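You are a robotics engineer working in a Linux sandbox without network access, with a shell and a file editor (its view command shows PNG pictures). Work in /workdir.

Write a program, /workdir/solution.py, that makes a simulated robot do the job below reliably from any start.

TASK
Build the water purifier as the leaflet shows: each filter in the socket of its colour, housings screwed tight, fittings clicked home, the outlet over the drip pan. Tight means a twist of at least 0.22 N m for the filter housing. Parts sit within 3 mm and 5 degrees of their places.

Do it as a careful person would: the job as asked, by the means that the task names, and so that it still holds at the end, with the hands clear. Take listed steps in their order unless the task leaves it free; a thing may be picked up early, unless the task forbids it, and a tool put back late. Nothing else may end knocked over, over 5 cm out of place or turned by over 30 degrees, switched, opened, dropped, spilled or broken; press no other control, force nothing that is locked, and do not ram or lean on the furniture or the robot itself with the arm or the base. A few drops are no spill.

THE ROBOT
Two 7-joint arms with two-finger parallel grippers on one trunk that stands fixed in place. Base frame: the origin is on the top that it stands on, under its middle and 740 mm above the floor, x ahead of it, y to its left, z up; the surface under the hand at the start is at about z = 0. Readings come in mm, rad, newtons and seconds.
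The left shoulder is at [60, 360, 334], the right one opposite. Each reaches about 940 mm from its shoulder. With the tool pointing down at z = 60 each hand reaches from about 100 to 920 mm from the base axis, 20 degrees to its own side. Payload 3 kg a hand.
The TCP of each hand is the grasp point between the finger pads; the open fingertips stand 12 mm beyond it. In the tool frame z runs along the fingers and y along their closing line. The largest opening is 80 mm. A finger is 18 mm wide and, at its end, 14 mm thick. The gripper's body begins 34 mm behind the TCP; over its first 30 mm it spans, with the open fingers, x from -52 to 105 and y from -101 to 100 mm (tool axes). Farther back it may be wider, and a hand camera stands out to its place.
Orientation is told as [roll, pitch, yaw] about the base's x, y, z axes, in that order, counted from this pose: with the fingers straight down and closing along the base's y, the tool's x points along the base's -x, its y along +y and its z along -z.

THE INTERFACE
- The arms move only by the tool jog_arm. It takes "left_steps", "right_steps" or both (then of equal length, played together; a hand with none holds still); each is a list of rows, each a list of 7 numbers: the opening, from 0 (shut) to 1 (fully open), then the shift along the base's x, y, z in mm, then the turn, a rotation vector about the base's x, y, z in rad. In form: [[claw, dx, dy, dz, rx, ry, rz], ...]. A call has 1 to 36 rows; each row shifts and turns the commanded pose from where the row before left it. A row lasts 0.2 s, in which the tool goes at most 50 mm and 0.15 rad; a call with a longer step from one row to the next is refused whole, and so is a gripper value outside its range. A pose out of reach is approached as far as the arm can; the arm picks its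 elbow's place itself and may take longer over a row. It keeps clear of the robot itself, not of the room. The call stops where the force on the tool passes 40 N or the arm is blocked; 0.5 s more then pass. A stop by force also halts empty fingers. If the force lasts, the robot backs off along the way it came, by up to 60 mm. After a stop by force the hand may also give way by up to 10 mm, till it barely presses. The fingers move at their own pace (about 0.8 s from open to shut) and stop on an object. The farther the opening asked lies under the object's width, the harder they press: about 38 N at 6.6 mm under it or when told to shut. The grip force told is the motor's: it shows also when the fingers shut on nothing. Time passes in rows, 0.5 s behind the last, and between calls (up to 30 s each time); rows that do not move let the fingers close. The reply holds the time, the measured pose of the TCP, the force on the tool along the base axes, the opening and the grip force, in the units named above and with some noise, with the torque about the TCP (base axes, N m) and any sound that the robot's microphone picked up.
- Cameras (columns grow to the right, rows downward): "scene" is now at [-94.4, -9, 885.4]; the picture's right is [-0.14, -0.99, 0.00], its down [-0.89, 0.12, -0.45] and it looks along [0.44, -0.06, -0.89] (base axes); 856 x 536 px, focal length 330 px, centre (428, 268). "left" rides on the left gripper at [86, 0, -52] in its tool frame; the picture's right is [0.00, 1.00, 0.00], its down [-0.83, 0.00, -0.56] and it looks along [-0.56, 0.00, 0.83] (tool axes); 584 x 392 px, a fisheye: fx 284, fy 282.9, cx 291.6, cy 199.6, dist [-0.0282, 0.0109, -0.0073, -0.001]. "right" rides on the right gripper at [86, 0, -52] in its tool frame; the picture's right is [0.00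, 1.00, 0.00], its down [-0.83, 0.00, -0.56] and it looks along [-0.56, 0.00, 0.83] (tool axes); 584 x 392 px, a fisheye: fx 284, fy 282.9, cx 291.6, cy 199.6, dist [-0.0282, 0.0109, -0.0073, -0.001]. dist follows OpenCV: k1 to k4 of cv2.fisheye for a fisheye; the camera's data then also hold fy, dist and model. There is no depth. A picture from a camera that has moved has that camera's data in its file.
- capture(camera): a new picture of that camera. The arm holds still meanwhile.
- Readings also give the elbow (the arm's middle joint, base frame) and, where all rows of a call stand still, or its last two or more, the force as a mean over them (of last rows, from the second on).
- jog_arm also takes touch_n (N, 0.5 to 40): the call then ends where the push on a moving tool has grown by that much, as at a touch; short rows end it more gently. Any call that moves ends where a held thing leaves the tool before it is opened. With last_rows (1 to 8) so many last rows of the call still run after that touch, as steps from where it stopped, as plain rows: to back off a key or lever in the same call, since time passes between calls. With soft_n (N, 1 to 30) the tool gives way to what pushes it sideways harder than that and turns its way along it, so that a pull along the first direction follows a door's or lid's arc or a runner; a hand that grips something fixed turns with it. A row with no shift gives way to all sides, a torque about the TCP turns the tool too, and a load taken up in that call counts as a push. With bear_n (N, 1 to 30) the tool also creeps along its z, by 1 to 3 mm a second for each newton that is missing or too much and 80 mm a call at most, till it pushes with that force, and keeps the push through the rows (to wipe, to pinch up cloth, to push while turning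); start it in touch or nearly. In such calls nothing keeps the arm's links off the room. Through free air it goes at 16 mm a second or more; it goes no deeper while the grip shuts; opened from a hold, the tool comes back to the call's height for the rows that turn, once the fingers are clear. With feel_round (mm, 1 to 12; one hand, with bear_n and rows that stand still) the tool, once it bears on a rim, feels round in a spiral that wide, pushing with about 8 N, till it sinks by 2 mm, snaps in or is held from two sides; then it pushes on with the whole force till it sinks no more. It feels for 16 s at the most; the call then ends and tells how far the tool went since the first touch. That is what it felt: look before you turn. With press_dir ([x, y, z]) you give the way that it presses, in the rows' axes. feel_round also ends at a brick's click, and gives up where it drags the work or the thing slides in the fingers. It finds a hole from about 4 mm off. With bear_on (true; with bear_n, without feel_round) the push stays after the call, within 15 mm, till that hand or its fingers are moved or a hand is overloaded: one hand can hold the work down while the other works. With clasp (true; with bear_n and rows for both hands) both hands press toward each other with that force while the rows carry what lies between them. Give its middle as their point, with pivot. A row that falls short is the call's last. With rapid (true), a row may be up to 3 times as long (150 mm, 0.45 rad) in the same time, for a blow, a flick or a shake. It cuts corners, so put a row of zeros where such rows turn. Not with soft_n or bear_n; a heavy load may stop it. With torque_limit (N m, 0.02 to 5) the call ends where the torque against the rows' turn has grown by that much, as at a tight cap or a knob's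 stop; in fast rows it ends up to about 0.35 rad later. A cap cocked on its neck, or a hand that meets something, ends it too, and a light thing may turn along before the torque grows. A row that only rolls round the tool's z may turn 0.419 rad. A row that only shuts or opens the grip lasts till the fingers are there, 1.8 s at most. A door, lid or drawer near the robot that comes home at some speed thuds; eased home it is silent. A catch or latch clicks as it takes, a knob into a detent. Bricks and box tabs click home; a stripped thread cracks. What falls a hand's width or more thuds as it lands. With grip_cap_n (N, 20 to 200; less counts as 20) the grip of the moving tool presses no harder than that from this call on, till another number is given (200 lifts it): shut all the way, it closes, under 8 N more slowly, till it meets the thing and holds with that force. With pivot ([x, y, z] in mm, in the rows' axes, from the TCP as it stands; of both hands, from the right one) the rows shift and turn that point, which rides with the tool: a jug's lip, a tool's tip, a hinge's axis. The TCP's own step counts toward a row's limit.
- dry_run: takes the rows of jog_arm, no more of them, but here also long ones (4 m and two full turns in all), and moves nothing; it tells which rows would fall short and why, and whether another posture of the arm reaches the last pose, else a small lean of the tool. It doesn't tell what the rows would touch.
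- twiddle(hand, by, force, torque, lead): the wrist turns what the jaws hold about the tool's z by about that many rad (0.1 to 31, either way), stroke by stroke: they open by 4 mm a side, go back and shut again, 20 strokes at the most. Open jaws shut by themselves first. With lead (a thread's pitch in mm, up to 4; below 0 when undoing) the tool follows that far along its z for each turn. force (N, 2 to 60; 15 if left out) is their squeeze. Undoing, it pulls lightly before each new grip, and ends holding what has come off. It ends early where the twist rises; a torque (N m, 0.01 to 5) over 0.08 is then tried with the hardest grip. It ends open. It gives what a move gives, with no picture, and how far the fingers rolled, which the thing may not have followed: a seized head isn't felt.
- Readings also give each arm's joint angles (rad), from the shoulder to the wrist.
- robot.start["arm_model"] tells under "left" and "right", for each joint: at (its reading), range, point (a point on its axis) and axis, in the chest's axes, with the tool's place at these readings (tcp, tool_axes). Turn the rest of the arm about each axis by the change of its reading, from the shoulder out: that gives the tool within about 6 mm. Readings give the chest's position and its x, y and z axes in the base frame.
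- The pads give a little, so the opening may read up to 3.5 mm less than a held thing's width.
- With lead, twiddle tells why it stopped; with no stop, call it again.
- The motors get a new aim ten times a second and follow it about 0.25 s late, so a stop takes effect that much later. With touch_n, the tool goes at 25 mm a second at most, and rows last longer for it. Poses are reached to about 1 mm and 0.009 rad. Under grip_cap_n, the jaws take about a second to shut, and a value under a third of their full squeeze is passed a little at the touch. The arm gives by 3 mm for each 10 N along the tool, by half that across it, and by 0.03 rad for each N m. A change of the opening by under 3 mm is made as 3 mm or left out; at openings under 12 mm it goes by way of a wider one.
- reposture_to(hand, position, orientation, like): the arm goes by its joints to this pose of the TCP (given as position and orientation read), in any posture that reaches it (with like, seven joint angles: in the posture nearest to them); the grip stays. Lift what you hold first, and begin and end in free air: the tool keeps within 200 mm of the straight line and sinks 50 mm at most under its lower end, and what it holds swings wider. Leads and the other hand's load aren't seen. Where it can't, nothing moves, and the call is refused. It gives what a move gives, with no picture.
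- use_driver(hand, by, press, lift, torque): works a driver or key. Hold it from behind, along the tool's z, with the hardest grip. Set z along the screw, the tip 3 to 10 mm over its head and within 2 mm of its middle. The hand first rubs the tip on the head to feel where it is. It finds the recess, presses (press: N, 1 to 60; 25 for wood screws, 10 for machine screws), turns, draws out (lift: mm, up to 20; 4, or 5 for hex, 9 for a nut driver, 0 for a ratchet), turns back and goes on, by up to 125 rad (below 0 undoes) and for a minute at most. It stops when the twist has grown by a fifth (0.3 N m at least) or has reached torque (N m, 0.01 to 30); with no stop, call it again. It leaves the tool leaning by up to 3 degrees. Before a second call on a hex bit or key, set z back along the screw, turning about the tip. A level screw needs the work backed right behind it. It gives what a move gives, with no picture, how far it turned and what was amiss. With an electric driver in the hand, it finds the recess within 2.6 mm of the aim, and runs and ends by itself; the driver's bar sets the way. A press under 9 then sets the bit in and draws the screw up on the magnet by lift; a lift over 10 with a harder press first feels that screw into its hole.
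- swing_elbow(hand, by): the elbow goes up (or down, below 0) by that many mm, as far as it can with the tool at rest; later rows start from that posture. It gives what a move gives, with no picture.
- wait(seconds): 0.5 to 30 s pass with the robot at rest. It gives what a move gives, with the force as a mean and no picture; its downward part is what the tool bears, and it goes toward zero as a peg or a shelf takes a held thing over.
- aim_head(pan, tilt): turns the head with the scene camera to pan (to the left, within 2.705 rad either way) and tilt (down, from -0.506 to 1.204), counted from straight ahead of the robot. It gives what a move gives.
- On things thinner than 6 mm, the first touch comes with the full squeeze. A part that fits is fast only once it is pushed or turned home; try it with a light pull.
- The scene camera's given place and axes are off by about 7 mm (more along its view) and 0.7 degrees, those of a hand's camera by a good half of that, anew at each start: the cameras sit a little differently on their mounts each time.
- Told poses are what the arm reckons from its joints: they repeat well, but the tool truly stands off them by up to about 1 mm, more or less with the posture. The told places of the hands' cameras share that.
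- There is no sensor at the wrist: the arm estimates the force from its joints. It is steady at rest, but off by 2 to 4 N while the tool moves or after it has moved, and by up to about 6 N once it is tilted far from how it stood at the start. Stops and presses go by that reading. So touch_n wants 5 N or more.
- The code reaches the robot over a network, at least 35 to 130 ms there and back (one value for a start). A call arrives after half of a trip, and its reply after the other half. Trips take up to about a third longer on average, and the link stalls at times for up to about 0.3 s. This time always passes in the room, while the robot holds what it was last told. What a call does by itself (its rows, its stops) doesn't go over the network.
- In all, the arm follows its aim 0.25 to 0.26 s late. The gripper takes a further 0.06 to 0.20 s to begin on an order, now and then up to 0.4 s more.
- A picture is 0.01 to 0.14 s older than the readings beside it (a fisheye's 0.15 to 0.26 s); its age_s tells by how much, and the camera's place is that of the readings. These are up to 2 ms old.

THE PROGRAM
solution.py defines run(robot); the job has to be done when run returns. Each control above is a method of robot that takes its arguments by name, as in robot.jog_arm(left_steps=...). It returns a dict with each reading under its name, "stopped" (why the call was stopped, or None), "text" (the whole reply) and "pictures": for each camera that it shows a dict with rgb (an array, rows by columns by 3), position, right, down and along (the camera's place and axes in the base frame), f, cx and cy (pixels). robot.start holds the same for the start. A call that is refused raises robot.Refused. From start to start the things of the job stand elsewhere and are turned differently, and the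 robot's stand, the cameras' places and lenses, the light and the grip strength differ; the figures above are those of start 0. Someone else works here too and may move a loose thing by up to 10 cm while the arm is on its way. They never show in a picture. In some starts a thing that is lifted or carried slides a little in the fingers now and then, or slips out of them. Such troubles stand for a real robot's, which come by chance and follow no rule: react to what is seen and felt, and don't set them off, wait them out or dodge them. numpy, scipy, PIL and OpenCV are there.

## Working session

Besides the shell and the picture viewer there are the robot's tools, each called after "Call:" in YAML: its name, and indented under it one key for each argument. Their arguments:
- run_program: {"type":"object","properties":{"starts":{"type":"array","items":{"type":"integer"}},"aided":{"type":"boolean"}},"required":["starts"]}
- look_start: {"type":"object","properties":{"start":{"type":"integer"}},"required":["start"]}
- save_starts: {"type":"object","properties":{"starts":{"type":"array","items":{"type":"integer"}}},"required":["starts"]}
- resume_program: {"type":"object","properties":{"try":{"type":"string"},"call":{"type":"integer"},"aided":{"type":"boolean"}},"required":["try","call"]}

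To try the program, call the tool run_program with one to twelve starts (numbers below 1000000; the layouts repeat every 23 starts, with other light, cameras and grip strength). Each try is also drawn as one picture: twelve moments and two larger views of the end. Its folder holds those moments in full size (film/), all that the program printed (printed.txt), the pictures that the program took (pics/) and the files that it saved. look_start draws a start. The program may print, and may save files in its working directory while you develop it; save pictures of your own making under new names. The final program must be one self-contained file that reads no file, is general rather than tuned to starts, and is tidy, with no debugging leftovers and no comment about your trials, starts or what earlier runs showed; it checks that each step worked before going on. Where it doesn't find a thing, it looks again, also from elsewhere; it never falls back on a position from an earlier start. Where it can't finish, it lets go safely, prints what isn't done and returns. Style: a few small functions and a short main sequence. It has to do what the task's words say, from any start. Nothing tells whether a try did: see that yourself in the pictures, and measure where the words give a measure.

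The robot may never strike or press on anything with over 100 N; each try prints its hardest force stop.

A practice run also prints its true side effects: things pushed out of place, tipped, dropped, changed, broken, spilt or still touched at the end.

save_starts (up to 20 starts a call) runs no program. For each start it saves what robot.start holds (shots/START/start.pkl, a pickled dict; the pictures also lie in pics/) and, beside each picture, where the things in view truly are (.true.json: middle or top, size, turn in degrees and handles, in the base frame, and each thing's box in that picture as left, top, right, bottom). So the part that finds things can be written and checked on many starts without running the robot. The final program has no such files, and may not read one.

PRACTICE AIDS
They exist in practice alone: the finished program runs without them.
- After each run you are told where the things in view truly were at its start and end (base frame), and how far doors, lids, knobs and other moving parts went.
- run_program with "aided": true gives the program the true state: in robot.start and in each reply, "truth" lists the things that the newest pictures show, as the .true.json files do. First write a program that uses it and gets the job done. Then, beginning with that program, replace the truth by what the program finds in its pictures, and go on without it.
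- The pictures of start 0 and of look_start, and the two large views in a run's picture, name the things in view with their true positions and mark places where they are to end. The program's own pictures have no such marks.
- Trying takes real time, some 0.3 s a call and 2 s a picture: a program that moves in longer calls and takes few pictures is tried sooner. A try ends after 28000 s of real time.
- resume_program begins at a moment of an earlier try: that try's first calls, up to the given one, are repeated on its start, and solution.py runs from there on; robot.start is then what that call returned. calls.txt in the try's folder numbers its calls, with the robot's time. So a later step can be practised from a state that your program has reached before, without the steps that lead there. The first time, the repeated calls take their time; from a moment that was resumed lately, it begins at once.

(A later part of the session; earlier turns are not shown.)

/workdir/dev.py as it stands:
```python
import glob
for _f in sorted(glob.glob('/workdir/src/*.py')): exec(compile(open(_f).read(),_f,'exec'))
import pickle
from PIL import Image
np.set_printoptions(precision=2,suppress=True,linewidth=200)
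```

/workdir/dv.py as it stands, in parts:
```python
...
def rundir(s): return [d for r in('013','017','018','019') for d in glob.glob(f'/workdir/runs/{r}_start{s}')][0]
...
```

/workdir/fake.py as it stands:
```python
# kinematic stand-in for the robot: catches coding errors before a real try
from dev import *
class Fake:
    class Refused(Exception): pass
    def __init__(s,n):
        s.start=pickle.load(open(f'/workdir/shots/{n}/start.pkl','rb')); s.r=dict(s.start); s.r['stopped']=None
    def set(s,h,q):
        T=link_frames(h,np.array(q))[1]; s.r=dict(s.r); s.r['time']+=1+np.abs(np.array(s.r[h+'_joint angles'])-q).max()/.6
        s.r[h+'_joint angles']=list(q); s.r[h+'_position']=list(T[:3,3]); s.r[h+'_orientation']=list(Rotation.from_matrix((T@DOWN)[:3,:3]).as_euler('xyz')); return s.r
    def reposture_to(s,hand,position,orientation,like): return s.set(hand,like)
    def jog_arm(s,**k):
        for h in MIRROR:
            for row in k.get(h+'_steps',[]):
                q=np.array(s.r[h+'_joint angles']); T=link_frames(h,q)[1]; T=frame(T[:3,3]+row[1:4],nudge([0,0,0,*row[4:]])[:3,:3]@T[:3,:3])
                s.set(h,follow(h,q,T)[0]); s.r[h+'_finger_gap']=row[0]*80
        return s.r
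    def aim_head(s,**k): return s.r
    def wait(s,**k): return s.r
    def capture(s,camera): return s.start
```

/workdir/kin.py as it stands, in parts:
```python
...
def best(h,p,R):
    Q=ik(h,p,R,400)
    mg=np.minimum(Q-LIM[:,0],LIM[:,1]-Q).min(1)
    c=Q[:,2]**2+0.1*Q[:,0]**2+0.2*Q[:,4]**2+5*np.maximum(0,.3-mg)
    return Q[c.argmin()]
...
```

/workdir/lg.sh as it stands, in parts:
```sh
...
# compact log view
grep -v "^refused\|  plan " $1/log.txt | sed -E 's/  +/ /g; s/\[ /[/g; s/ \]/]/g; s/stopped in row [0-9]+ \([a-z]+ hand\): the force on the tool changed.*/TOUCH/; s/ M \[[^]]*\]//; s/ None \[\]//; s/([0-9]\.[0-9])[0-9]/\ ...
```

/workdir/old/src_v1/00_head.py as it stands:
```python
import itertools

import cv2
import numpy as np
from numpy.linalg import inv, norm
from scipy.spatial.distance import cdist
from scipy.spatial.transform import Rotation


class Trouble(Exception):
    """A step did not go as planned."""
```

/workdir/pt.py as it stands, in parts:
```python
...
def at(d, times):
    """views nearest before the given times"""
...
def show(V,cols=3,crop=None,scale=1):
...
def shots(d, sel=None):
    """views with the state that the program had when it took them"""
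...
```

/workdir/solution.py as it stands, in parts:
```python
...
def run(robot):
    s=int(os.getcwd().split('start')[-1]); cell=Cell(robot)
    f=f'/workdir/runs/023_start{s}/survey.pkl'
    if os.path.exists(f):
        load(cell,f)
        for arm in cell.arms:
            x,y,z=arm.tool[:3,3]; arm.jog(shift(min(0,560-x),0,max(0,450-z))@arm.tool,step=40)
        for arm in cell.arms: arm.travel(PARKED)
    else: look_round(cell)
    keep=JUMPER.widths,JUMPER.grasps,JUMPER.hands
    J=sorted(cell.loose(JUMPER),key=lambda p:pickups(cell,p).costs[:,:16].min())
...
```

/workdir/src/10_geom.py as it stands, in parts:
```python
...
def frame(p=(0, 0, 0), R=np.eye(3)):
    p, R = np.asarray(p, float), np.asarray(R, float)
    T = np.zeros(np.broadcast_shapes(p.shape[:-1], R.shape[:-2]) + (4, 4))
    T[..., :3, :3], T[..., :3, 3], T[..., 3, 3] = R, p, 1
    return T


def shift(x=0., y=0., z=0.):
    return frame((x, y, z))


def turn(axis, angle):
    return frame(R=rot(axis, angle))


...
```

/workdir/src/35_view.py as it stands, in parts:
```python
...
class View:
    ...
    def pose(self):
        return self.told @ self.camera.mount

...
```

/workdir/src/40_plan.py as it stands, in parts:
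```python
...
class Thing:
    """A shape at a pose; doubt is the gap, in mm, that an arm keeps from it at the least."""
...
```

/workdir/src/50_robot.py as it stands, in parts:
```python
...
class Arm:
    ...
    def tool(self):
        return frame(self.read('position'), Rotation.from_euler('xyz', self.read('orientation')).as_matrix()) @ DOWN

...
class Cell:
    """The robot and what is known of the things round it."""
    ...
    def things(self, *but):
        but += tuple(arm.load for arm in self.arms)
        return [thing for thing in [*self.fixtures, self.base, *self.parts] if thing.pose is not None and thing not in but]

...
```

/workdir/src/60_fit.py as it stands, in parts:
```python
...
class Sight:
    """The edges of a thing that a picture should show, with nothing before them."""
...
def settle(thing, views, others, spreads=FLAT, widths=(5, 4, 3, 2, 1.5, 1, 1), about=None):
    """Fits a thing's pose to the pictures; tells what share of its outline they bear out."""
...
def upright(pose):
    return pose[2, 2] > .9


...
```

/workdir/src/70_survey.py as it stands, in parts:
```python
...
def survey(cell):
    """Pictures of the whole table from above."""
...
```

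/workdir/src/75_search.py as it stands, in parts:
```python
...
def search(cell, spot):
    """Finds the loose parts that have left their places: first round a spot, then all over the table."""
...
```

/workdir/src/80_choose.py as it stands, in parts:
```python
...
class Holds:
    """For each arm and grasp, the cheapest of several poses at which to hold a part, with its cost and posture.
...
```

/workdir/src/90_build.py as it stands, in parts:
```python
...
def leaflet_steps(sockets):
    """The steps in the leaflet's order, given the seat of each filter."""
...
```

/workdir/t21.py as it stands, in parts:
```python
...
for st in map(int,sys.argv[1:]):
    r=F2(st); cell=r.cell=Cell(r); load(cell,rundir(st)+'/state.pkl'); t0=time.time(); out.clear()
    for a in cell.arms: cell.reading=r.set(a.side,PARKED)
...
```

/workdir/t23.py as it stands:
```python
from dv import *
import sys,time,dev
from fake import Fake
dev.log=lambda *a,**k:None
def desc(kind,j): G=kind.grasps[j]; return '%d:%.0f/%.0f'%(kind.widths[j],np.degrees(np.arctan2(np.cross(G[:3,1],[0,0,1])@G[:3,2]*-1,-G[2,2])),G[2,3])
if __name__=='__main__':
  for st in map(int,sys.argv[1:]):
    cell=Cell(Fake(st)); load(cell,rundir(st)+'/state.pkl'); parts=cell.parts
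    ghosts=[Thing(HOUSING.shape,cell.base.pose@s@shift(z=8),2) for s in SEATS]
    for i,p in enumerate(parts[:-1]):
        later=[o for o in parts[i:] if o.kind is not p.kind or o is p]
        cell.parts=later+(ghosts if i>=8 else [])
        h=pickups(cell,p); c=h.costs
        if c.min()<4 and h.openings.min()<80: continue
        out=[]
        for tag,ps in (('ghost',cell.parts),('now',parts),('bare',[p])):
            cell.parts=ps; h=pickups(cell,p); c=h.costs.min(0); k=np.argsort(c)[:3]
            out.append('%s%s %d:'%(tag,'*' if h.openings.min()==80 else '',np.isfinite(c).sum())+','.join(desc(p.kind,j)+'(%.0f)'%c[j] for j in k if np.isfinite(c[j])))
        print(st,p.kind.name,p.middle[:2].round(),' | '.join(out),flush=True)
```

View /workdir/v/a.png

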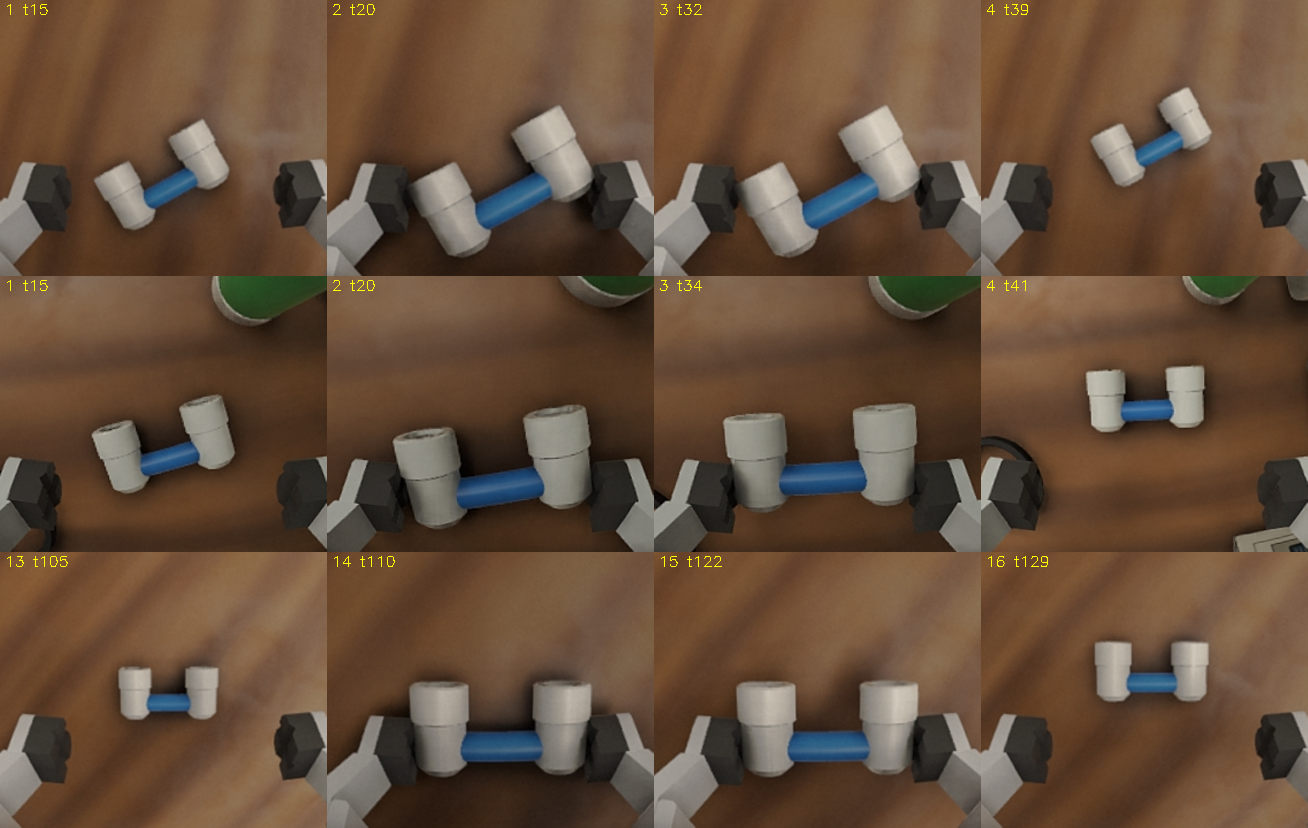

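```bash
cd /workdir
cat > t30.py <<'E'
from pt import *
import re
def hovers(d):
    """(step name, view, load, base, seated things, goal) for each insertion in a 023 run"""
    S={s.name:s for s in leaflet_steps(SEATS)}; out=[]; done=[]; step=None
    sv=pickle.load(open(d+'/survey.pkl','rb')); base=sv['base']
    for l in open(d+'/log.txt'):
        if l.startswith('STEP'): step=S[l[5:l.rindex(' t')]]
        if m:=re.search(r'take .* grasp (\d+)',l): g=int(m[1])
        if m:=re.search(r'touch t(\d+)',l): out.append((step,int(m[1]),g,list(done)))
        if 'confirm' in l: done.append(step)
    V,_=at(d,[t-1 for _,t,_,_ in out])
    for (step,t,g,done),v in zip(out,V):
        load=Thing(step.kind.shape,v.tool@inv(step.kind.grasps[g]),3,step.kind)
        tb=[x for x in v.truth if 'base' in x['name']]
        yield step,v,load,base,done,(tb[0] if tb else None)
def close_fit(v,base,others,near,widths,spreads):
    close=Thing([s for s in BASE[1:] if norm((base@s.at)[:3,3]-near)<125],base,0)
    sup=settle(close,[v],others,spreads,widths,frame(near)); return close.pose,sup
if __name__=='__main__':
  import sys
  rng=np.random.default_rng(0)
  for s in sys.argv[1:]:
    for step,v,load,base,done,tb in hovers('runs/023_start'+s):
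        near=(base@step.seat)[:3,3]; row=[]
        for widths,spreads in (((4,3,2,1.5,1),(1.5,1.5,.5,.001,.001,.003)),((12,9,6,4,3,2,1.5,1),(3,3,.3,.001,.001,.005))):
            R=[]
            for dx,dy in ((0,0),(3,0),(-3,0),(0,3),(0,-3)):
                b=shift(dx,dy)@base; others=[Thing(x.kind.shape,b@x.seat,2,x.kind) for x in done]+[load]
                P,sup=close_fit(v,b,others,near,widths,spreads); R.append(np.r_[(P@step.seat)[:2,3]-near[:2],sup])
            R=np.array(R); best=R[R[:,2].argmax()]
            row.append('%s n=%d worst %.2f'%(best.round(2),(norm(R[:,:2]-best[:2],axis=1)<.5).sum(),R[norm(R[:,:2]-best[:2],axis=1)>=.5,2].max(initial=0)))
        print(s,step.name[:9].ljust(9),' | '.join(row))
E
python t30.py 5 0
```

```text
5 gasket 1  [0.48 0.05 0.8 ] n=5 worst 0.00 | [0.49 0.03 0.8 ] n=5 worst 0.00
5 gasket 2  [ 0.48 -0.27  0.75] n=5 worst 0.00 | [ 0.48 -0.28  0.74] n=5 worst 0.00
5 gasket 3  [-0.02  1.16  0.78] n=5 worst 0.00 | [0.05 1.13 0.76] n=5 worst 0.00
5 gasket 4  [ 0.07 -0.08  0.75] n=5 worst 0.00 | [ 0.05 -0.08  0.76] n=5 worst 0.00
5 sediment  [-0.04  0.07  0.77] n=5 worst 0.00 | [-0.24 -0.05  0.75] n=5 worst 0.00
5 carbon fi [ 0.36 -0.19  0.71] n=5 worst 0.00 | [ 0.34 -0.2   0.71] n=5 worst 0.00
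5 membrane  [0.04 0.91 0.63] n=5 worst 0.00 | [-0.19  0.92  0.64] n=5 worst 0.00
5 mineral f [ 0.02 -0.63  0.67] n=5 worst 0.00 | [-0.04 -0.49  0.65] n=5 worst 0.00
5 housing 1 [-0.09 -2.9   0.08] n=1 worst 0.08 | [-0.33 -2.36  0.09] n=1 worst 0.08
5 housing 2 [0. 0. 0.] n=1 worst 0.00 | [0. 0. 0.] n=1 worst 0.00
5 housing 3 [0. 0. 0.] n=1 worst 0.00 | [0. 0. 0.] n=1 worst 0.00
5 housing 4 [-3.21 -0.23  0.29] n=1 worst 0.25 | [-4.07 -0.18  0.29] n=1 worst 0.23
5 housing 4 [-1.25  0.05  0.72] n=5 worst 0.00 | [-1.29  0.01  0.75] n=5 worst 0.00
5 housing 4 [-1.22  0.14  0.76] n=5 worst 0.00 | [-1.33  0.09  0.77] n=5 worst 0.00
5 housing 4 [-1.14 -0.01  0.74] n=5 worst 0.00 | [-1.16  0.01  0.77] n=5 worst 0.00
5 jumper 1  [-1.95 -0.75  0.62] n=3 worst 0.19 | [-1.89 -0.75  0.61] n=4 worst 0.21
5 jumper 2  [-1.14 -1.15  0.43] n=2 worst 0.30 | [-1.28 -1.4   0.39] n=5 worst 0.00
5 jumper 2  [-2.59 -0.62  0.6 ] n=2 worst 0.24 | [-2.59 -0.6   0.6 ] n=4 worst 0.26
5 jumper 2  [-2.56 -0.67  0.53] n=2 worst 0.15 | [-2.55 -0.67  0.54] n=4 worst 0.15
5 jumper 2  [-2.6  -0.69  0.59] n=2 worst 0.20 | [-2.59 -0.68  0.59] n=4 worst 0.24
5 jumper 2  [-2.54 -0.63  0.64] n=2 worst 0.22 | [-2.5  -0.64  0.64] n=4 worst 0.23
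5 jumper 3  [-0.14 -0.73  0.34] n=1 worst 0.26 | [-0.84 -1.51  0.33] n=3 worst 0.28
5 jumper 3  [-4.62 -0.2   0.48] n=1 worst 0.21 | [-5.06 -0.17  0.47] n=4 worst 0.18
5 jumper 3  [-2.6  -1.19  0.35] n=1 worst 0.28 | [-2.28 -1.19  0.35] n=3 worst 0.26
5 gauge     [-0.38 -1.42  0.51] n=1 worst 0.45 | [-0.23 -1.78  0.51] n=5 worst 0.00
5 knob      [-1.74 -0.68  0.42] n=2 worst 0.27 | [-1.79 -0.71  0.43] n=4 worst 0.12
5 drip pan  [-3.14 -0.02  0.34] n=1 worst 0.30 | [-3.15 -0.04  0.36] n=1 worst 0.28
5 drip grid [-0.69  1.74  0.37] n=2 worst 0.37 | [-3.15 -0.14  0.41] n=4 worst 0.13
5 outlet    [-3.51 -0.23  0.31] n=1 worst 0.21 | [-9.87  0.26  0.26] n=1 worst 0.23
0 gasket 1  [-0.84  0.76  0.82] n=5 worst 0.00 | [-0.83  0.75  0.83] n=5 worst 0.00
0 gasket 2  [ 0.14 -0.35  0.75] n=5 worst 0.00 | [ 0.13 -0.34  0.75] n=5 worst 0.00
0 gasket 3  [0.01 0.02 0.77] n=5 worst 0.00 | [0.01 0.02 0.77] n=5 worst 0.00
0 gasket 4  [-0.37  0.45  0.72] n=5 worst 0.00 | [-0.37  0.46  0.72] n=5 worst 0.00
0 sediment  [-0.1   0.14  0.74] n=5 worst 0.00 | [-0.11  0.16  0.75] n=5 worst 0.00
0 carbon fi [-0.99  0.33  0.72] n=5 worst 0.00 | [-0.94  0.3   0.71] n=5 worst 0.00
0 membrane  [-1.13  0.28  0.71] n=5 worst 0.00 | [-1.1   0.28  0.71] n=5 worst 0.00
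0 mineral f [-1.35  0.54  0.7 ] n=5 worst 0.00 | [-1.34  0.57  0.7 ] n=5 worst 0.00
0 housing 1 [-0.1   0.02  0.5 ] n=1 worst 0.24 | [0.15 0.03 0.6 ] n=4 worst 0.47
0 housing 2 [-2.33  0.18  0.4 ] n=1 worst 0.38 | [-1.63  0.16  0.47] n=4 worst 0.27
0 housing 3 [0.14 2.17 0.27] n=1 worst 0.23 | [-1.84  0.81  0.27] n=1 worst 0.25
0 housing 4 [0. 0. 0.] n=1 worst 0.00 | [0. 0. 0.] n=1 worst 0.00
0 housing 4 [0. 0. 0.] n=1 worst 0.00 | [0. 0. 0.] n=1 worst 0.00
0 housing 4 [-1.13 -0.04  0.71] n=4 worst 0.47 | [-1.08  0.02  0.71] n=5 worst 0.00
0 jumper 1  [-2.74 -0.97  0.65] n=2 worst 0.32 | [-2.67 -1.3   0.62] n=3 worst 0.39
0 jumper 2  [-2.48 -0.5   0.66] n=2 worst 0.24 | [-2.45 -0.51  0.66] n=4 worst 0.25
0 jumper 3  [-2.33 -0.65  0.66] n=3 worst 0.28 | [-2.58 -0.68  0.65] n=5 worst 0.00
0 gauge     [-0.63  0.4   0.39] n=1 worst 0.35 | [-0.63  0.4   0.41] n=4 worst 0.21
0 knob      [-0.51 -2.28  0.51] n=1 worst 0.50 | [-0.92 -1.63  0.54] n=3 worst 0.52
0 drip pan  [-2.07  0.33  0.45] n=2 worst 0.27 | [-1.94  0.47  0.42] n=5 worst 0.00
0 drip grid [-1.16  0.03  0.49] n=2 worst 0.37 | [-1.16  0.04  0.49] n=5 worst 0.00
0 outlet    [-3.6  -1.17  0.42] n=1 worst 0.40 | [-7.51 -1.22  0.47] n=3 worst 0.36
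```

```bash
cd /workdir; cat > t31.py <<'E'
from pt import *
import sys,time
HUNG=ALL_ROUND[::3]@shift(3.5,0,16.5)@turn(1,.42)@shift(z=-4)@shift(z=4)
for s,t0,t1 in (('0',130,330),('5',140,360),('2',130,260)):
    d='runs/023_start'+s; T=np.array(json.load(open(d+'/times.json'))) if os.path.exists(d+'/times.json') else (at(d,[100]),np.array(json.load(open(d+'/times.json'))))[1]
    V,_=at(d,T[(T>t0)&(T<t1)]); base=pickle.load(open(d+'/survey.pkl','rb'))['base']; B=Thing(BASE,base,1.5)
    for v in V:
        for k,seat in enumerate(SEATS):
            tr=[x for x in v.truth if x['name']=='gasket' and norm(np.array(x['centre'][:2])-(base@seat)[:2,3])<7 and x['centre'][2]<66]
            fl=[x for x in v.truth if 'filter' in x['name'] and norm(np.array(x['centre'][:2])-(base@seat)[:2,3])<7]
            dist=norm(v.pose[:3,3]-(base@seat)[:3,3])
            if not tr or fl or dist>290 or k not in(1,3): continue
            g=Thing(GASKET.shape,base@seat,0,GASKET); clear=Sight(v,g,[B]).clear
            if clear<.3: continue
            s0=settle(g,[v],[B],(1,1,.3,.01,.01,.01),(3,2,1.5,1,1)); R=[]
            for H in HUNG:
                h=Thing(GASKET.shape,base@seat@H,0,GASKET); R.append((settle(h,[v],[B],(2,2,2,.1,.1,.1),(7,5,4,3,2,1.5,1)),h))
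            s1,h=max(R,key=lambda r:r[0])
            print(s,v.k,'t%.0f'%v.t,k,'tilt',tr[0]['tilt'],'dist %.0f clear %.2f seated %.2f hung %.2f'%(dist,clear,s0,s1),(h.middle-tr[0]['centre']).round(1),'%.0f'%np.degrees(np.arccos(h.pose[2,2])))
E
python t31.py
```

```text
0 25 t172 1 tilt 0 dist 189 clear 0.51 seated 0.90 hung 0.64 [-1.1  1.4 12.3] 26
0 27 t189 1 tilt 0 dist 152 clear 0.49 seated 0.91 hung 0.58 [-1.2 -4.2 12.9] 33
0 28 t196 1 tilt 0 dist 199 clear 0.52 seated 0.92 hung 0.59 [-3.3 -2.6 12.7] 39
0 30 t221 1 tilt 0 dist 219 clear 0.51 seated 0.92 hung 0.57 [-0.7 -7.4 12.6] 18
0 31 t228 1 tilt 0 dist 253 clear 0.52 seated 0.91 hung 0.62 [-1.5 -6.7 13.7] 23
0 31 t228 3 tilt 25 dist 202 clear 0.47 seated 0.66 hung 0.90 [-0.6  0.1 -0.6] 24
0 32 t242 1 tilt 0 dist 187 clear 0.38 seated 0.70 hung 0.62 [ 1.2  2.9 15.3] 33
0 32 t242 3 tilt 25 dist 271 clear 0.52 seated 0.46 hung 0.80 [-0.3 -1.1 -1.1] 26
0 33 t254 1 tilt 0 dist 230 clear 0.51 seated 0.91 hung 0.70 [-1.5  5.5 13. ] 18
0 34 t263 1 tilt 0 dist 258 clear 0.51 seated 0.91 hung 0.63 [-1.4  5.1 13.5] 18
0 39 t316 3 tilt 25 dist 220 clear 0.52 seated 0.50 hung 0.89 [-0.6 -0.2 -0.9] 28
0 40 t324 3 tilt 25 dist 252 clear 0.54 seated 0.62 hung 0.88 [-1.1  0.1 -0.2] 22
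0 41 t330 3 tilt 25 dist 232 clear 0.53 seated 0.27 hung 0.73 [-1.   0.6 -1. ] 23
5 25 t171 1 tilt 0 dist 191 clear 0.51 seated 0.91 hung 0.59 [-2.1  1.8 14.5] 32
5 28 t205 1 tilt 0 dist 227 clear 0.38 seated 0.89 hung 0.83 [-3.5 -5.3 14.7] 20
5 30 t238 1 tilt 0 dist 218 clear 0.50 seated 0.92 hung 0.70 [ 0.2 -7.  13.4] 27
5 31 t245 1 tilt 0 dist 254 clear 0.52 seated 0.90 hung 0.65 [ 0.9 -6.6 13.9] 24
5 31 t245 3 tilt 21 dist 204 clear 0.45 seated 0.37 hung 0.92 [-0.5 -1.1 -0. ] 19
5 33 t263 1 tilt 0 dist 211 clear 0.52 seated 0.91 hung 0.61 [-0.7  2.3 12.9] 26
5 34 t272 1 tilt 0 dist 240 clear 0.54 seated 0.90 hung 0.67 [-1.3  2.5 13.1] 22
5 36 t292 3 tilt 23 dist 262 clear 0.52 seated 0.28 hung 0.92 [ 0.8 -1.8 -0.9] 22
5 37 t320 3 tilt 28 dist 288 clear 0.53 seated 0.36 hung 0.80 [ 0.7 -1.9 -1.1] 28
2 25 t168 1 tilt 0 dist 185 clear 0.50 seated 0.92 hung 0.60 [-0.4 -3.7 14.1] 25
2 27 t185 1 tilt 0 dist 189 clear 0.51 seated 0.90 hung 0.45 [-3.  -6.8 14.4] 34
2 28 t192 1 tilt 0 dist 225 clear 0.51 seated 0.92 hung 0.61 [-2.8 -6.3 13.2] 19
2 30 t216 1 tilt 0 dist 216 clear 0.51 seated 0.92 hung 0.58 [ 2.2 -5.3 13.6] 37
2 31 t223 1 tilt 0 dist 250 clear 0.51 seated 0.92 hung 0.66 [-1.4 -6.7 13.2] 11
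2 31 t223 3 tilt 0 dist 197 clear 0.54 seated 0.63 hung 0.61 [-0.3  2.1 15.1] 31
2 33 t248 1 tilt 0 dist 205 clear 0.51 seated 0.93 hung 0.65 [-0.5  2.1 12.8] 23
2 34 t258 1 tilt 0 dist 233 clear 0.54 seated 0.93 hung 0.68 [-1.   1.7 12.9] 22
```

```bash
cd /workdir; cat t21.py; cat > t32.py <<'E'
from dv import *
import sys
class R:
    Refused=Exception
    def __init__(s,st): s.start=pickle.load(open(f'shots/{st}/start.pkl','rb'))
for st in map(int,sys.argv[1:]):
    cell=Cell(R(0)); 
    try: load(cell,rundir(st)+'/state.pkl')
    except Exception as e: print(st,'ERR',repr(e)); continue
    out=[]
    for part in cell.parts:
        if part.pose is None: out.append('MISSING '+part.kind.name); continue
        if upright(part.pose): continue
        k=part.kind; things=[*cell.things(part),Thing(part.shape,part.pose,1)]
        c=[Holds(cell,k,part.pose@k.alike,things,HOVER).costs.min()]
        if c[0]>DETOUR:
            finer=turn(2,np.arange(72)*np.pi/36) if len(k.alike)>2 else k.alike
            c+=[Holds(cell,k,part.pose@finer,things,45).costs.min(),Holds(cell,k,part.pose@k.alike,things,45,True).costs.min()]
            fixed=[t for t in things if t.kind is None or t.pose is part.pose]
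            c+=[Holds(cell,k,part.pose@finer,fixed,45).costs.min()]
            out.append('%s %s'%(k.name,np.round(c,1)))
    print(st,out,flush=True)
E
(python t32.py $(seq 0 11) > v/a.txt 2>&1 & python t32.py $(seq 12 22) > v/b.txt 2>&1; wait); cat v/a.txt v/b.txt
```

```text
# offline rehearsal with a kinematic stand-in: vision and contact stubbed out
from t23 import *
import fake
class F2(Fake):
    def __init__(s,n): super().__init__(n); s.r['text']=''; s.cell=None; s.calls=0
    def jog_arm(s,**k):
        r=super().jog_arm(**k); s.calls+=1
        for a in s.cell.arms:
            if s.r[a.side+'_finger_gap']==0: s.r[a.side+'_finger_gap']=s.width
        s.r['text']='heard: snap'; s.r['stopped']=None; return s.r
    def twiddle(s,**k): return dict(s.r,text='fingers rolled: 15.5',stopped='twist')
out=[]
def take2(cell,part,hold,start):
    cell.robot.width=part.kind.widths[hold[1]]
    out.append(' %s:%s%s%s%s(%.0f)'%(part.kind.name.split()[-1][:3],'RL'[hold[0]],desc(part.kind,hold[1]) if start.costs[hold]>3 or start.hover<90 else '','*'*int(start.openings.min()==80),'_'*(start.hover<90),start.costs[hold])); return _take(cell,part,hold,start)
_take=dev.take; dev.take=take2
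dev.sight_part=lambda *a:np.eye(4); dev.check_neighbours=dev.watch_load=dev.confirm=dev.say=dev.note=dev.save=dev.search=lambda *a:None
dev.watch_base=lambda cell,*a:cell.base.pose; Cell.look=lambda *a:None
dev.log=lambda *a,**k: out.append(' ['+str(a[1])+']') if a[0] in('!!','  walled in') else None
for st in map(int,sys.argv[1:]):
    r=F2(st); cell=r.cell=Cell(r); load(cell,rundir(st)+'/state.pkl'); t0=time.time(); out.clear()
    for a in cell.arms: cell.reading=r.set(a.side,PARKED)
    o=cell.parts[-1]
    if o.pose[2,2]<.5:
        rest=OUTLET.rests[1 if o.pose[2,1]>0 else 2]; R=o.pose[:3,:3]@rest[:3,:3].T; o.pose=frame(o.pose[:3,3]*(1,1,0),rot(2,np.arctan2(R[1,0],R[0,0])))@rest
    build(cell,leaflet_steps(SEATS))
    print(st,'%.0fs'%(time.time()-t0),''.join(out),flush=True)
0 ['outlet [inf inf inf inf]']
1 ['outlet [inf inf inf inf]']
2 ['jumper [inf inf 6.  1.4]', 'outlet [inf inf inf inf]']
3 ['outlet [inf inf inf inf]']
4 ['housing [inf inf 3.6 inf]', 'outlet [inf inf inf inf]']
5 ['outlet [inf inf inf inf]']
6 ['housing [inf inf 6.2 inf]', 'outlet [inf inf inf inf]']
7 ['jumper [inf inf 3.6 0.5]', 'outlet [inf inf inf inf]']
8 ['outlet [inf inf inf inf]']
9 ['outlet [inf inf inf inf]']
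10 ['outlet [inf inf inf inf]']
11 ['jumper [inf inf inf inf]', 'outlet [inf inf inf inf]']
12 ['jumper [inf inf inf  1.]', 'outlet [inf inf inf inf]']
13 ['outlet [inf inf inf inf]']
14 ['outlet [inf inf inf inf]']
15 ['outlet [inf inf inf inf]']
16 ['housing [inf inf 5.1 inf]', 'outlet [inf inf inf inf]']
17 ['outlet [inf inf inf inf]']
18 ['outlet [inf inf inf inf]']
19 ['outlet [inf inf inf inf]']
20 ['housing [inf inf 4.6 inf]', 'outlet [inf inf inf inf]']
21 ['outlet [inf inf inf inf]']
22 ['outlet [inf inf inf inf]']
```

```bash
cd /workdir; wc -l src/*.py; cat src/00_head.py src/05_dev.py src/10_geom.py src/20_arm.py
```

```text
   21 src/00_head.py
   39 src/05_dev.py
  116 src/10_geom.py
  110 src/20_arm.py
  105 src/30_kit.py
  100 src/35_view.py
  116 src/40_plan.py
  159 src/50_robot.py
  214 src/60_fit.py
  120 src/70_survey.py
   47 src/75_search.py
   87 src/80_choose.py
  117 src/85_handle.py
  201 src/90_build.py
 1552 total
import contextlib
import itertools
import re

import cv2
import numpy as np
from numpy.linalg import inv, norm
from scipy.spatial.distance import cdist
from scipy.spatial.transform import Rotation


class Trouble(Exception):
    """A step did not go as planned."""


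class Blocked(Trouble):
    """No hand can get at a part, or bring it on."""

    def __init__(self, why, part):
        super().__init__(why)
        self.part = part
import pickle
COUNT = [0]; TAG = []
import os
def log(*a, **k): print(*a, **k, flush=True, **({'file': open('log.txt', 'a')} if '/runs/' in os.getcwd() else {}))
def dump(cell, name, reply, balls):
    COUNT[0] += 1
    pickle.dump(dict(name=name, reply=reply, balls=balls, reading=cell.reading, tag=TAG[:], base=cell.base.pose, parts=[(p.pose, p.seat) for p in cell.parts],
        loads={a.side: (cell.parts.index(a.load), a.held, a.hold) for a in cell.arms if a.load}, cams={n: (c.mount, c.woods) for n, c in cell.cameras.items()}), open(f'p{COUNT[0]:03d}.pkl', 'wb'))
OFFERS = []
def p6(T): return np.r_[T[:3, 3], np.degrees(rotvec(T))]
def save(cell, name='state.pkl'):
    pickle.dump(dict(middle=cell.middle, base=cell.base.pose, leaflet=cell.fixtures[-1].pose, parts=[(p.pose, p.seat) for p in cell.parts],
                     cams={n: (c.mount, c.woods) for n, c in cell.cameras.items()}), open(name, 'wb'))
def load(cell, name):
    s = pickle.load(open(name, 'rb')); cell.middle = s['middle']; cell.base.pose = s['base']; cell.bounds.append(walls(cell.middle))
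    cell.fixtures.append(Thing(LEAFLET, s['leaflet'], 6)); cell.parts = [Thing(k.shape, p, 3, k) for k, (p, _) in zip(KIT, s['parts'])]
    for p, (_, seat) in zip(cell.parts, s['parts']): p.seat = seat
    for n, (m, w) in s['cams'].items(): cell.cameras[n].mount, cell.cameras[n].woods = m, w
TRUTH = []
def off(cell, part):
    """estimate minus truth, where the truth is told"""
    T = [t for t in TRUTH if norm(t['centre'] - part.middle) < 30]
    return 'err ' + str((part.middle - min(T, key=lambda t: norm(t['centre'] - part.middle))['centre']).round(1)) if T else ''
_dump = dump
def dump(cell, name, reply, balls):
    _dump(cell, name, reply, balls); TRUTH[:] = reply.get('truth') or []
def say(arm, tag, ref=None):
    r = arm.cell.reading; lines = [l for l in r['text'].split('\n') if not l.startswith(('left', 'right', 'time', 'chest', 'head ', 'stopped'))]
    log('   ', tag, 't%.0f' % r['time'], p6(inv(ref) @ arm.tool @ arm.held) if ref is not None else '', 'F', arm.read('force'), 'M', arm.read('moment'), 'gap', arm.read('finger_gap'), r['stopped'], lines)
def truth_at(cell, seat, reach=25):
    for t in TRUTH:
        c = apply(inv(cell.base.pose @ seat), np.array([t['centre']], float))[0]
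        if norm(c[:2]) < reach and 'base' not in t['name']: log('    truth', t['name'], c, 'yaw', t['yaw'], 'tilt', t['tilt'], t['foot_top_z'])
def note(cell, name, arguments):
    r = cell.reading; lines = [l for l in r['text'].split('\n') if l.startswith('heard')]
    if lines or r['stopped'] and 'as much as was asked' not in r['stopped']: log('    *', name, 't%.0f' % r['time'], (r['stopped'] or '')[:150], lines)
def base_off(cell, near):
    T = [t for t in TRUTH if 'base' in t['name']]
    return 'true ' + str((np.array(T[0]['centre'][:2]) - cell.base.pose[:2, 3]).round(1)) + ' %.1f' % ((T[0]['yaw'] - np.degrees(rotvec(cell.base.pose)[2]) + 90) % 180 - 90) if T else ''
# ---------------------------------------------------------------- frames

def rot(axis, angle):
    """Rotation matrices about x, y or z (0, 1, 2), for one angle or an array of them."""
    angle = np.asarray(angle, float)
    R = np.zeros(angle.shape + (3, 3))
    j, k = (axis + 1) % 3, (axis + 2) % 3
    R[..., axis, axis] = 1
    R[..., j, j] = R[..., k, k] = np.cos(angle)
    R[..., k, j], R[..., j, k] = np.sin(angle), -np.sin(angle)
    return R


def frame(p=(0, 0, 0), R=np.eye(3)):
    p, R = np.asarray(p, float), np.asarray(R, float)
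    T = np.zeros(np.broadcast_shapes(p.shape[:-1], R.shape[:-2]) + (4, 4))
    T[..., :3, :3], T[..., :3, 3], T[..., 3, 3] = R, p, 1
    return T


def shift(x=0., y=0., z=0.):
    return frame((x, y, z))


def turn(axis, angle):
    return frame(R=rot(axis, angle))


def nudge(v):
    """The frame of a shift and a rotation vector, six numbers."""
    return frame(v[:3], cv2.Rodrigues(np.array(v[3:6], float))[0])


def rotvec(R):
    return Rotation.from_matrix(R[..., :3, :3]).as_rotvec()


def apply(T, points):
    return points @ np.swapaxes(T[..., :3, :3], -1, -2) + T[..., None, :3, 3]


def unit(v):
    return v / (norm(v, axis=-1, keepdims=True) + 1e-12)


# ---------------------------------------------------------------- shapes

class Solid:
    """A box or a turned body: its distance field, and samples of its edges.

    An edge sample is a row of point, tangent, the normals of the two faces, and a flag for a sharp crease."""

    def __init__(self, colour, at, half, bore, edges, profile=None):
        self.colour, self.at, self.half, self.bore, self.profile = colour, at, np.array(half, float), bore, profile
        self.inverse = inv(at)
        self.edges = np.hstack([apply(at, edges[:, :3])]
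                               + [edges[:, k:k + 3] @ at[:3, :3].T for k in (3, 6, 9)] + [edges[:, 12:]])

    def distance(self, points):
        p = apply(self.inverse, points)
        d = np.abs(p) - self.half
        if self.profile is not None:
            r = np.hypot(p[..., 0], p[..., 1])
            outer = r - np.interp(p[..., 2], self.profile[:, 1], self.profile[:, 0])
            d = np.stack([np.maximum(outer, self.bore - r) if self.bore else outer, d[..., 2]], -1)
        return norm(np.maximum(d, 0), axis=-1) + np.minimum(d.max(-1), 0)


def line_samples(a, b, n1, n2, sharp, step):
    count = max(1, round(norm(b - a) / step))
    points = a + np.outer((np.arange(count) + .5) / count, b - a)
    return np.hstack([points, np.tile([*unit(b - a), *n1, *n2, sharp], (count, 1))])


def box(colour, low, high, at=np.eye(4), step=2.):
    half, axes, edges = np.subtract(high, low) / 2, np.eye(3), []
    for i, s, t in itertools.product(range(3), (-1, 1), (-1, 1)):
        n1, n2 = s * axes[i - 1], t * axes[i - 2]
        middle, along = (n1 + n2) * half, axes[i] * half
        edges.append(line_samples(middle - along, middle + along, n1, n2, 1, step))
    return Solid(colour, at @ frame(np.add(low, high) / 2), half, 0, np.vstack(edges))


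def lathe(colour, profile, at=np.eye(4), bore=0., step=2.):
    """A body turned about z from its outline: (radius, z) pairs from bottom to top."""
    profile = np.array(profile, float)
    middle = (profile[0, 1] + profile[-1, 1]) / 2
    profile[:, 1] -= middle
    loop = np.array([(r, 0, z) for r, z in [(bore, profile[0, 1]), *profile, (bore, profile[-1, 1])]])
    normals = np.cross([0, 1, 0], unit(np.roll(loop, -1, 0) - loop))
    facets = max(24, 2 * round(np.pi * profile[:, 0].max() / step))
    half_facet, edges = rot(2, np.pi / facets), []
    for i, (corner, n, before) in enumerate(zip(loop, normals, np.roll(normals, 1, 0))):
        if corner[0] > 0:
            edges.append([[*corner, 0, 1, 0, *before, *n, before @ n < .5]])
            if 0 < i < len(profile) and abs(n[2]) < .9:
                edges.append(line_samples(corner, loop[i + 1], half_facet @ n, n @ half_facet, 0, step))
    edges = np.vstack(edges)
    round_about = [np.hstack([(edges[:, :12].reshape(-1, 4, 3) @ R.T).reshape(-1, 12), edges[:, 12:]])
                   for R in rot(2, np.arange(facets) * 2 * np.pi / facets)]
    radius = profile[:, 0].max()
    half = (radius, radius, profile[-1, 1])
    return Solid(colour, at @ shift(z=middle), half, bore, np.vstack(round_about), profile)


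def rod(colour, a, b, radius):
    along = np.subtract(b, a)
    R = Rotation.align_vectors([along], [[0, 0, 1]])[0].as_matrix()
    return lathe(colour, [(radius, 0), (radius, norm(along))], frame(a, R))


def distance(shape, pose, points):
    """From the points to the nearest solid of a shape (a list of solids) that stands at pose."""
    local = apply(inv(pose), points)
    return np.min([solid.distance(local) for solid in shape], axis=0)



# ---------------------------------------------------------------- the arms' build

LIMITS = np.array([[-2.862, -1.727, -2.862, .105, -2.862, -.575, -3.647],
                   [2.862, 1.727, 2.862, 3.036, 2.862, 3.124, 2.076]])
SHOULDER, UPPER_ARM, FOREARM, HAND = np.array([(60, -360, 334), (82.5, 0, 316), (-82.5, 0, 384), (-88, 0, 207)])
MIRROR = {'right': np.eye(4), 'left': np.diag([1., -1, 1, 1])}
DOWN = np.diag([-1., 1, -1, 1])
EASY = np.array([0, 0, 0, 2., 0, 1.1, 0])
PARKED = np.array([0, -.9, 0, 2.1, 0, 1.3, 0])
LINK_BALLS = [np.array(balls, float) for balls in (
    [(0, 0, -160, 66), (0, 0, -90, 66), (0, 62, 0, 68), (0, -62, 0, 68)],
    [(0, 0, 70, 68), (0, 0, 150, 64)],
    [(0, 0, 215, 62), (45, 0, 275, 66), (82.5, 52, 316, 62), (82.5, -52, 316, 62)],
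    [(-50, 0, 50, 66), (-82.5, 0, 105, 60)],
    [(0, 0, -230, 58), (0, 35, -175, 50), (0, 75, -125, 38), (0, 88, -70, 40), (0, 80, 0, 54), (0, 30, 0, 54)],
    [(0, 0, 0, 52), (-45, 0, 0, 52), (-88, 0, -38, 48), (-88, 0, 20, 48), (-88, 0, 70, 48)])]


def link_frames(side, q):
    """The frames of the six links and of the tool, for one posture or a stack of them."""
    R = list(itertools.accumulate((rot(2 - i % 2, q[..., i]) for i in range(7)), np.matmul))
    elbow = SHOULDER + R[2] @ UPPER_ARM
    wrist = elbow + R[3] @ FOREARM
    origins = [SHOULDER, SHOULDER, SHOULDER, elbow, wrist, wrist, wrist + R[5] @ HAND]
    frames = [MIRROR[side] @ frame(p, axes) for p, axes in zip(origins, R)]
    return frames[:6], frames[6] @ MIRROR[side]


def postures(side, tools, steps=48):
    """All postures for a stack of tool poses, found by stepping the last joint, and the pose that each is for."""
    tools = MIRROR[side] @ tools @ MIRROR[side]
    index = np.repeat(np.arange(len(tools)), steps)
    q7 = np.tile(np.linspace(*LIMITS[:, 6], steps), len(tools))
    R6 = tools[index, :3, :3] @ rot(2, -q7)
    v = np.einsum('nji,nj->ni', R6, SHOULDER - tools[index, :3, 3]) + HAND
    a, b = norm(UPPER_ARM), norm(FOREARM)
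    with np.errstate(invalid='ignore'):
        q4 = np.arccos(((v ** 2).sum(1) - a * a - b * b) / (2 * a * b))
        q4 += np.arctan2(UPPER_ARM[0], UPPER_ARM[2]) - np.arctan2(FOREARM[0], FOREARM[2])
        u = -FOREARM - rot(1, -q4) @ UPPER_ARM
        spread = np.arccos(u[:, 2] / np.hypot(v[:, 0], v[:, 2]))
    found = []
    for bend in (spread, -spread):
        q6 = (np.arctan2(-v[:, 0], v[:, 2]) + bend + 1.8) % (2 * np.pi) - 1.8
        k = np.flatnonzero((q6 > LIMITS[0, 5]) & (q6 < LIMITS[1, 5]))
        w = np.einsum('nij,nj->ni', rot(1, q6[k]), v[k])
        q5 = np.angle(u[k, 0] * (w[:, 0] - 1j * w[:, 1]))
        R = R6[k] @ rot(1, -q6[k]) @ rot(2, -q5) @ rot(1, -q4[k])
        for s in (1, -1):
            q1, q3 = np.arctan2(s * R[:, 1, 2], s * R[:, 0, 2]), np.arctan2(s * R[:, 2, 1], -s * R[:, 2, 0])
            found.append(np.c_[q1, s * np.arccos(R[:, 2, 2].clip(-1, 1)), q3, q4[k], q5, q6[k], q7[k], index[k]])
    found = np.vstack(found)
    found = found[leeway(found[:, :7]) > .08]
    return found[:, :7], found[:, 7].astype(int)


def leeway(q):
    return np.minimum(q - LIMITS[0], LIMITS[1] - q).min(-1)


def strain(q):
    """How awkward postures are: far from the easy one, near a joint's end or nearly stretched out."""
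    return ((q - EASY) ** 2 @ [.1, .1, .25, .05, .15, .1, .05] + 30 * np.maximum(0, .35 - leeway(q)) ** 2
            + 20 * np.maximum(0, .9 - q[..., 3]) ** 2)


def hand_balls(opening):
    """Balls (x, y, z, radius) that fill the hand, in the tool frame."""
    grid, y = itertools.product, opening / 2
    fingers = [(x, side * (y + out), z, r) for side in (-1, 1) for xs, outs, z, r in (
        ((-7, 7), (2, 12), 10, 2), ((0,), (7,), 0, 9), ((0,), (10,), -14, 12), ((0,), (13,), -28, 13))
        for x, out in grid(xs, outs)]
    body = [*grid((-10, 10), np.linspace(-91, 91, 13), [-44], [10]), *grid([0], np.linspace(-80, 80, 7), [-62], [23]),
            *grid([0], np.linspace(-76, 76, 5), [-86], [28]), (0, 0, -122, 46), *grid([0], (-62, 62), [-128], [30])]
    plug = [*grid([-48], (-13, 13), (-49, -77), [4]), (-36, 0, -63, 18)]
    camera = [(x, s, z, 3) for (x, z), s in grid(((102, -62), (92, -49), (78, -59), (88, -73)), (-10, 10))]
    return np.array(fingers + body + plug + camera + [(90, 0, -61, 14), (64, 0, -74, 12), (42, 0, -80, 12)], float)


def carry(T, balls):
    centres = apply(T, balls[..., :3])
    return np.concatenate([centres, np.broadcast_to(balls[..., 3:], centres.shape[:-1] + (1,))], -1)


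def arm_balls(side, q, in_hand):
    """The balls of the links, from the shoulder out, and of the hand with its load."""
    links, tool = link_frames(side, q)
    return [carry(T, balls) for T, balls in zip(links, LINK_BALLS)] + [carry(tool, in_hand)]


def ball_gap(a, b):
    a, b = a[..., None, :], b[..., None, :, :]
    return (norm(a[..., :3] - b[..., :3], axis=-1) - a[..., 3] - b[..., 3]).min((-1, -2))


def follow(side, q, tools):
    """The postures nearest to q that reach the tool poses, and whether they do."""
    goal = MIRROR[side] @ tools @ MIRROR[side]
    for _ in range(8):
        links, tool = link_frames('right', q)
        axes = np.stack([T[..., :3, 2 - i % 2] for i, T in enumerate(links + [tool])], -2)
        levers = np.stack([(tool - T)[..., :3, 3] for T in links + [tool]], -2)
        J = np.concatenate([np.cross(axes, levers) / 300, axes], -1)
        miss = np.concatenate([(goal - tool)[..., :3, 3] / 300, rotvec(goal @ inv(tool))], -1)
        yielding = J * np.clip(np.minimum(q - LIMITS[0], LIMITS[1] - q) / .4, .02, 1)[..., None] ** 2
        step = yielding @ np.linalg.solve(np.swapaxes(J, -1, -2) @ yielding + 1e-5 * np.eye(6), miss[..., None])
        q = q + step[..., 0] / np.maximum(1, 2 * np.abs(step).max(-2))
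    return q, (norm(miss, axis=-1) < 1e-3) & (leeway(q) > .05)
```

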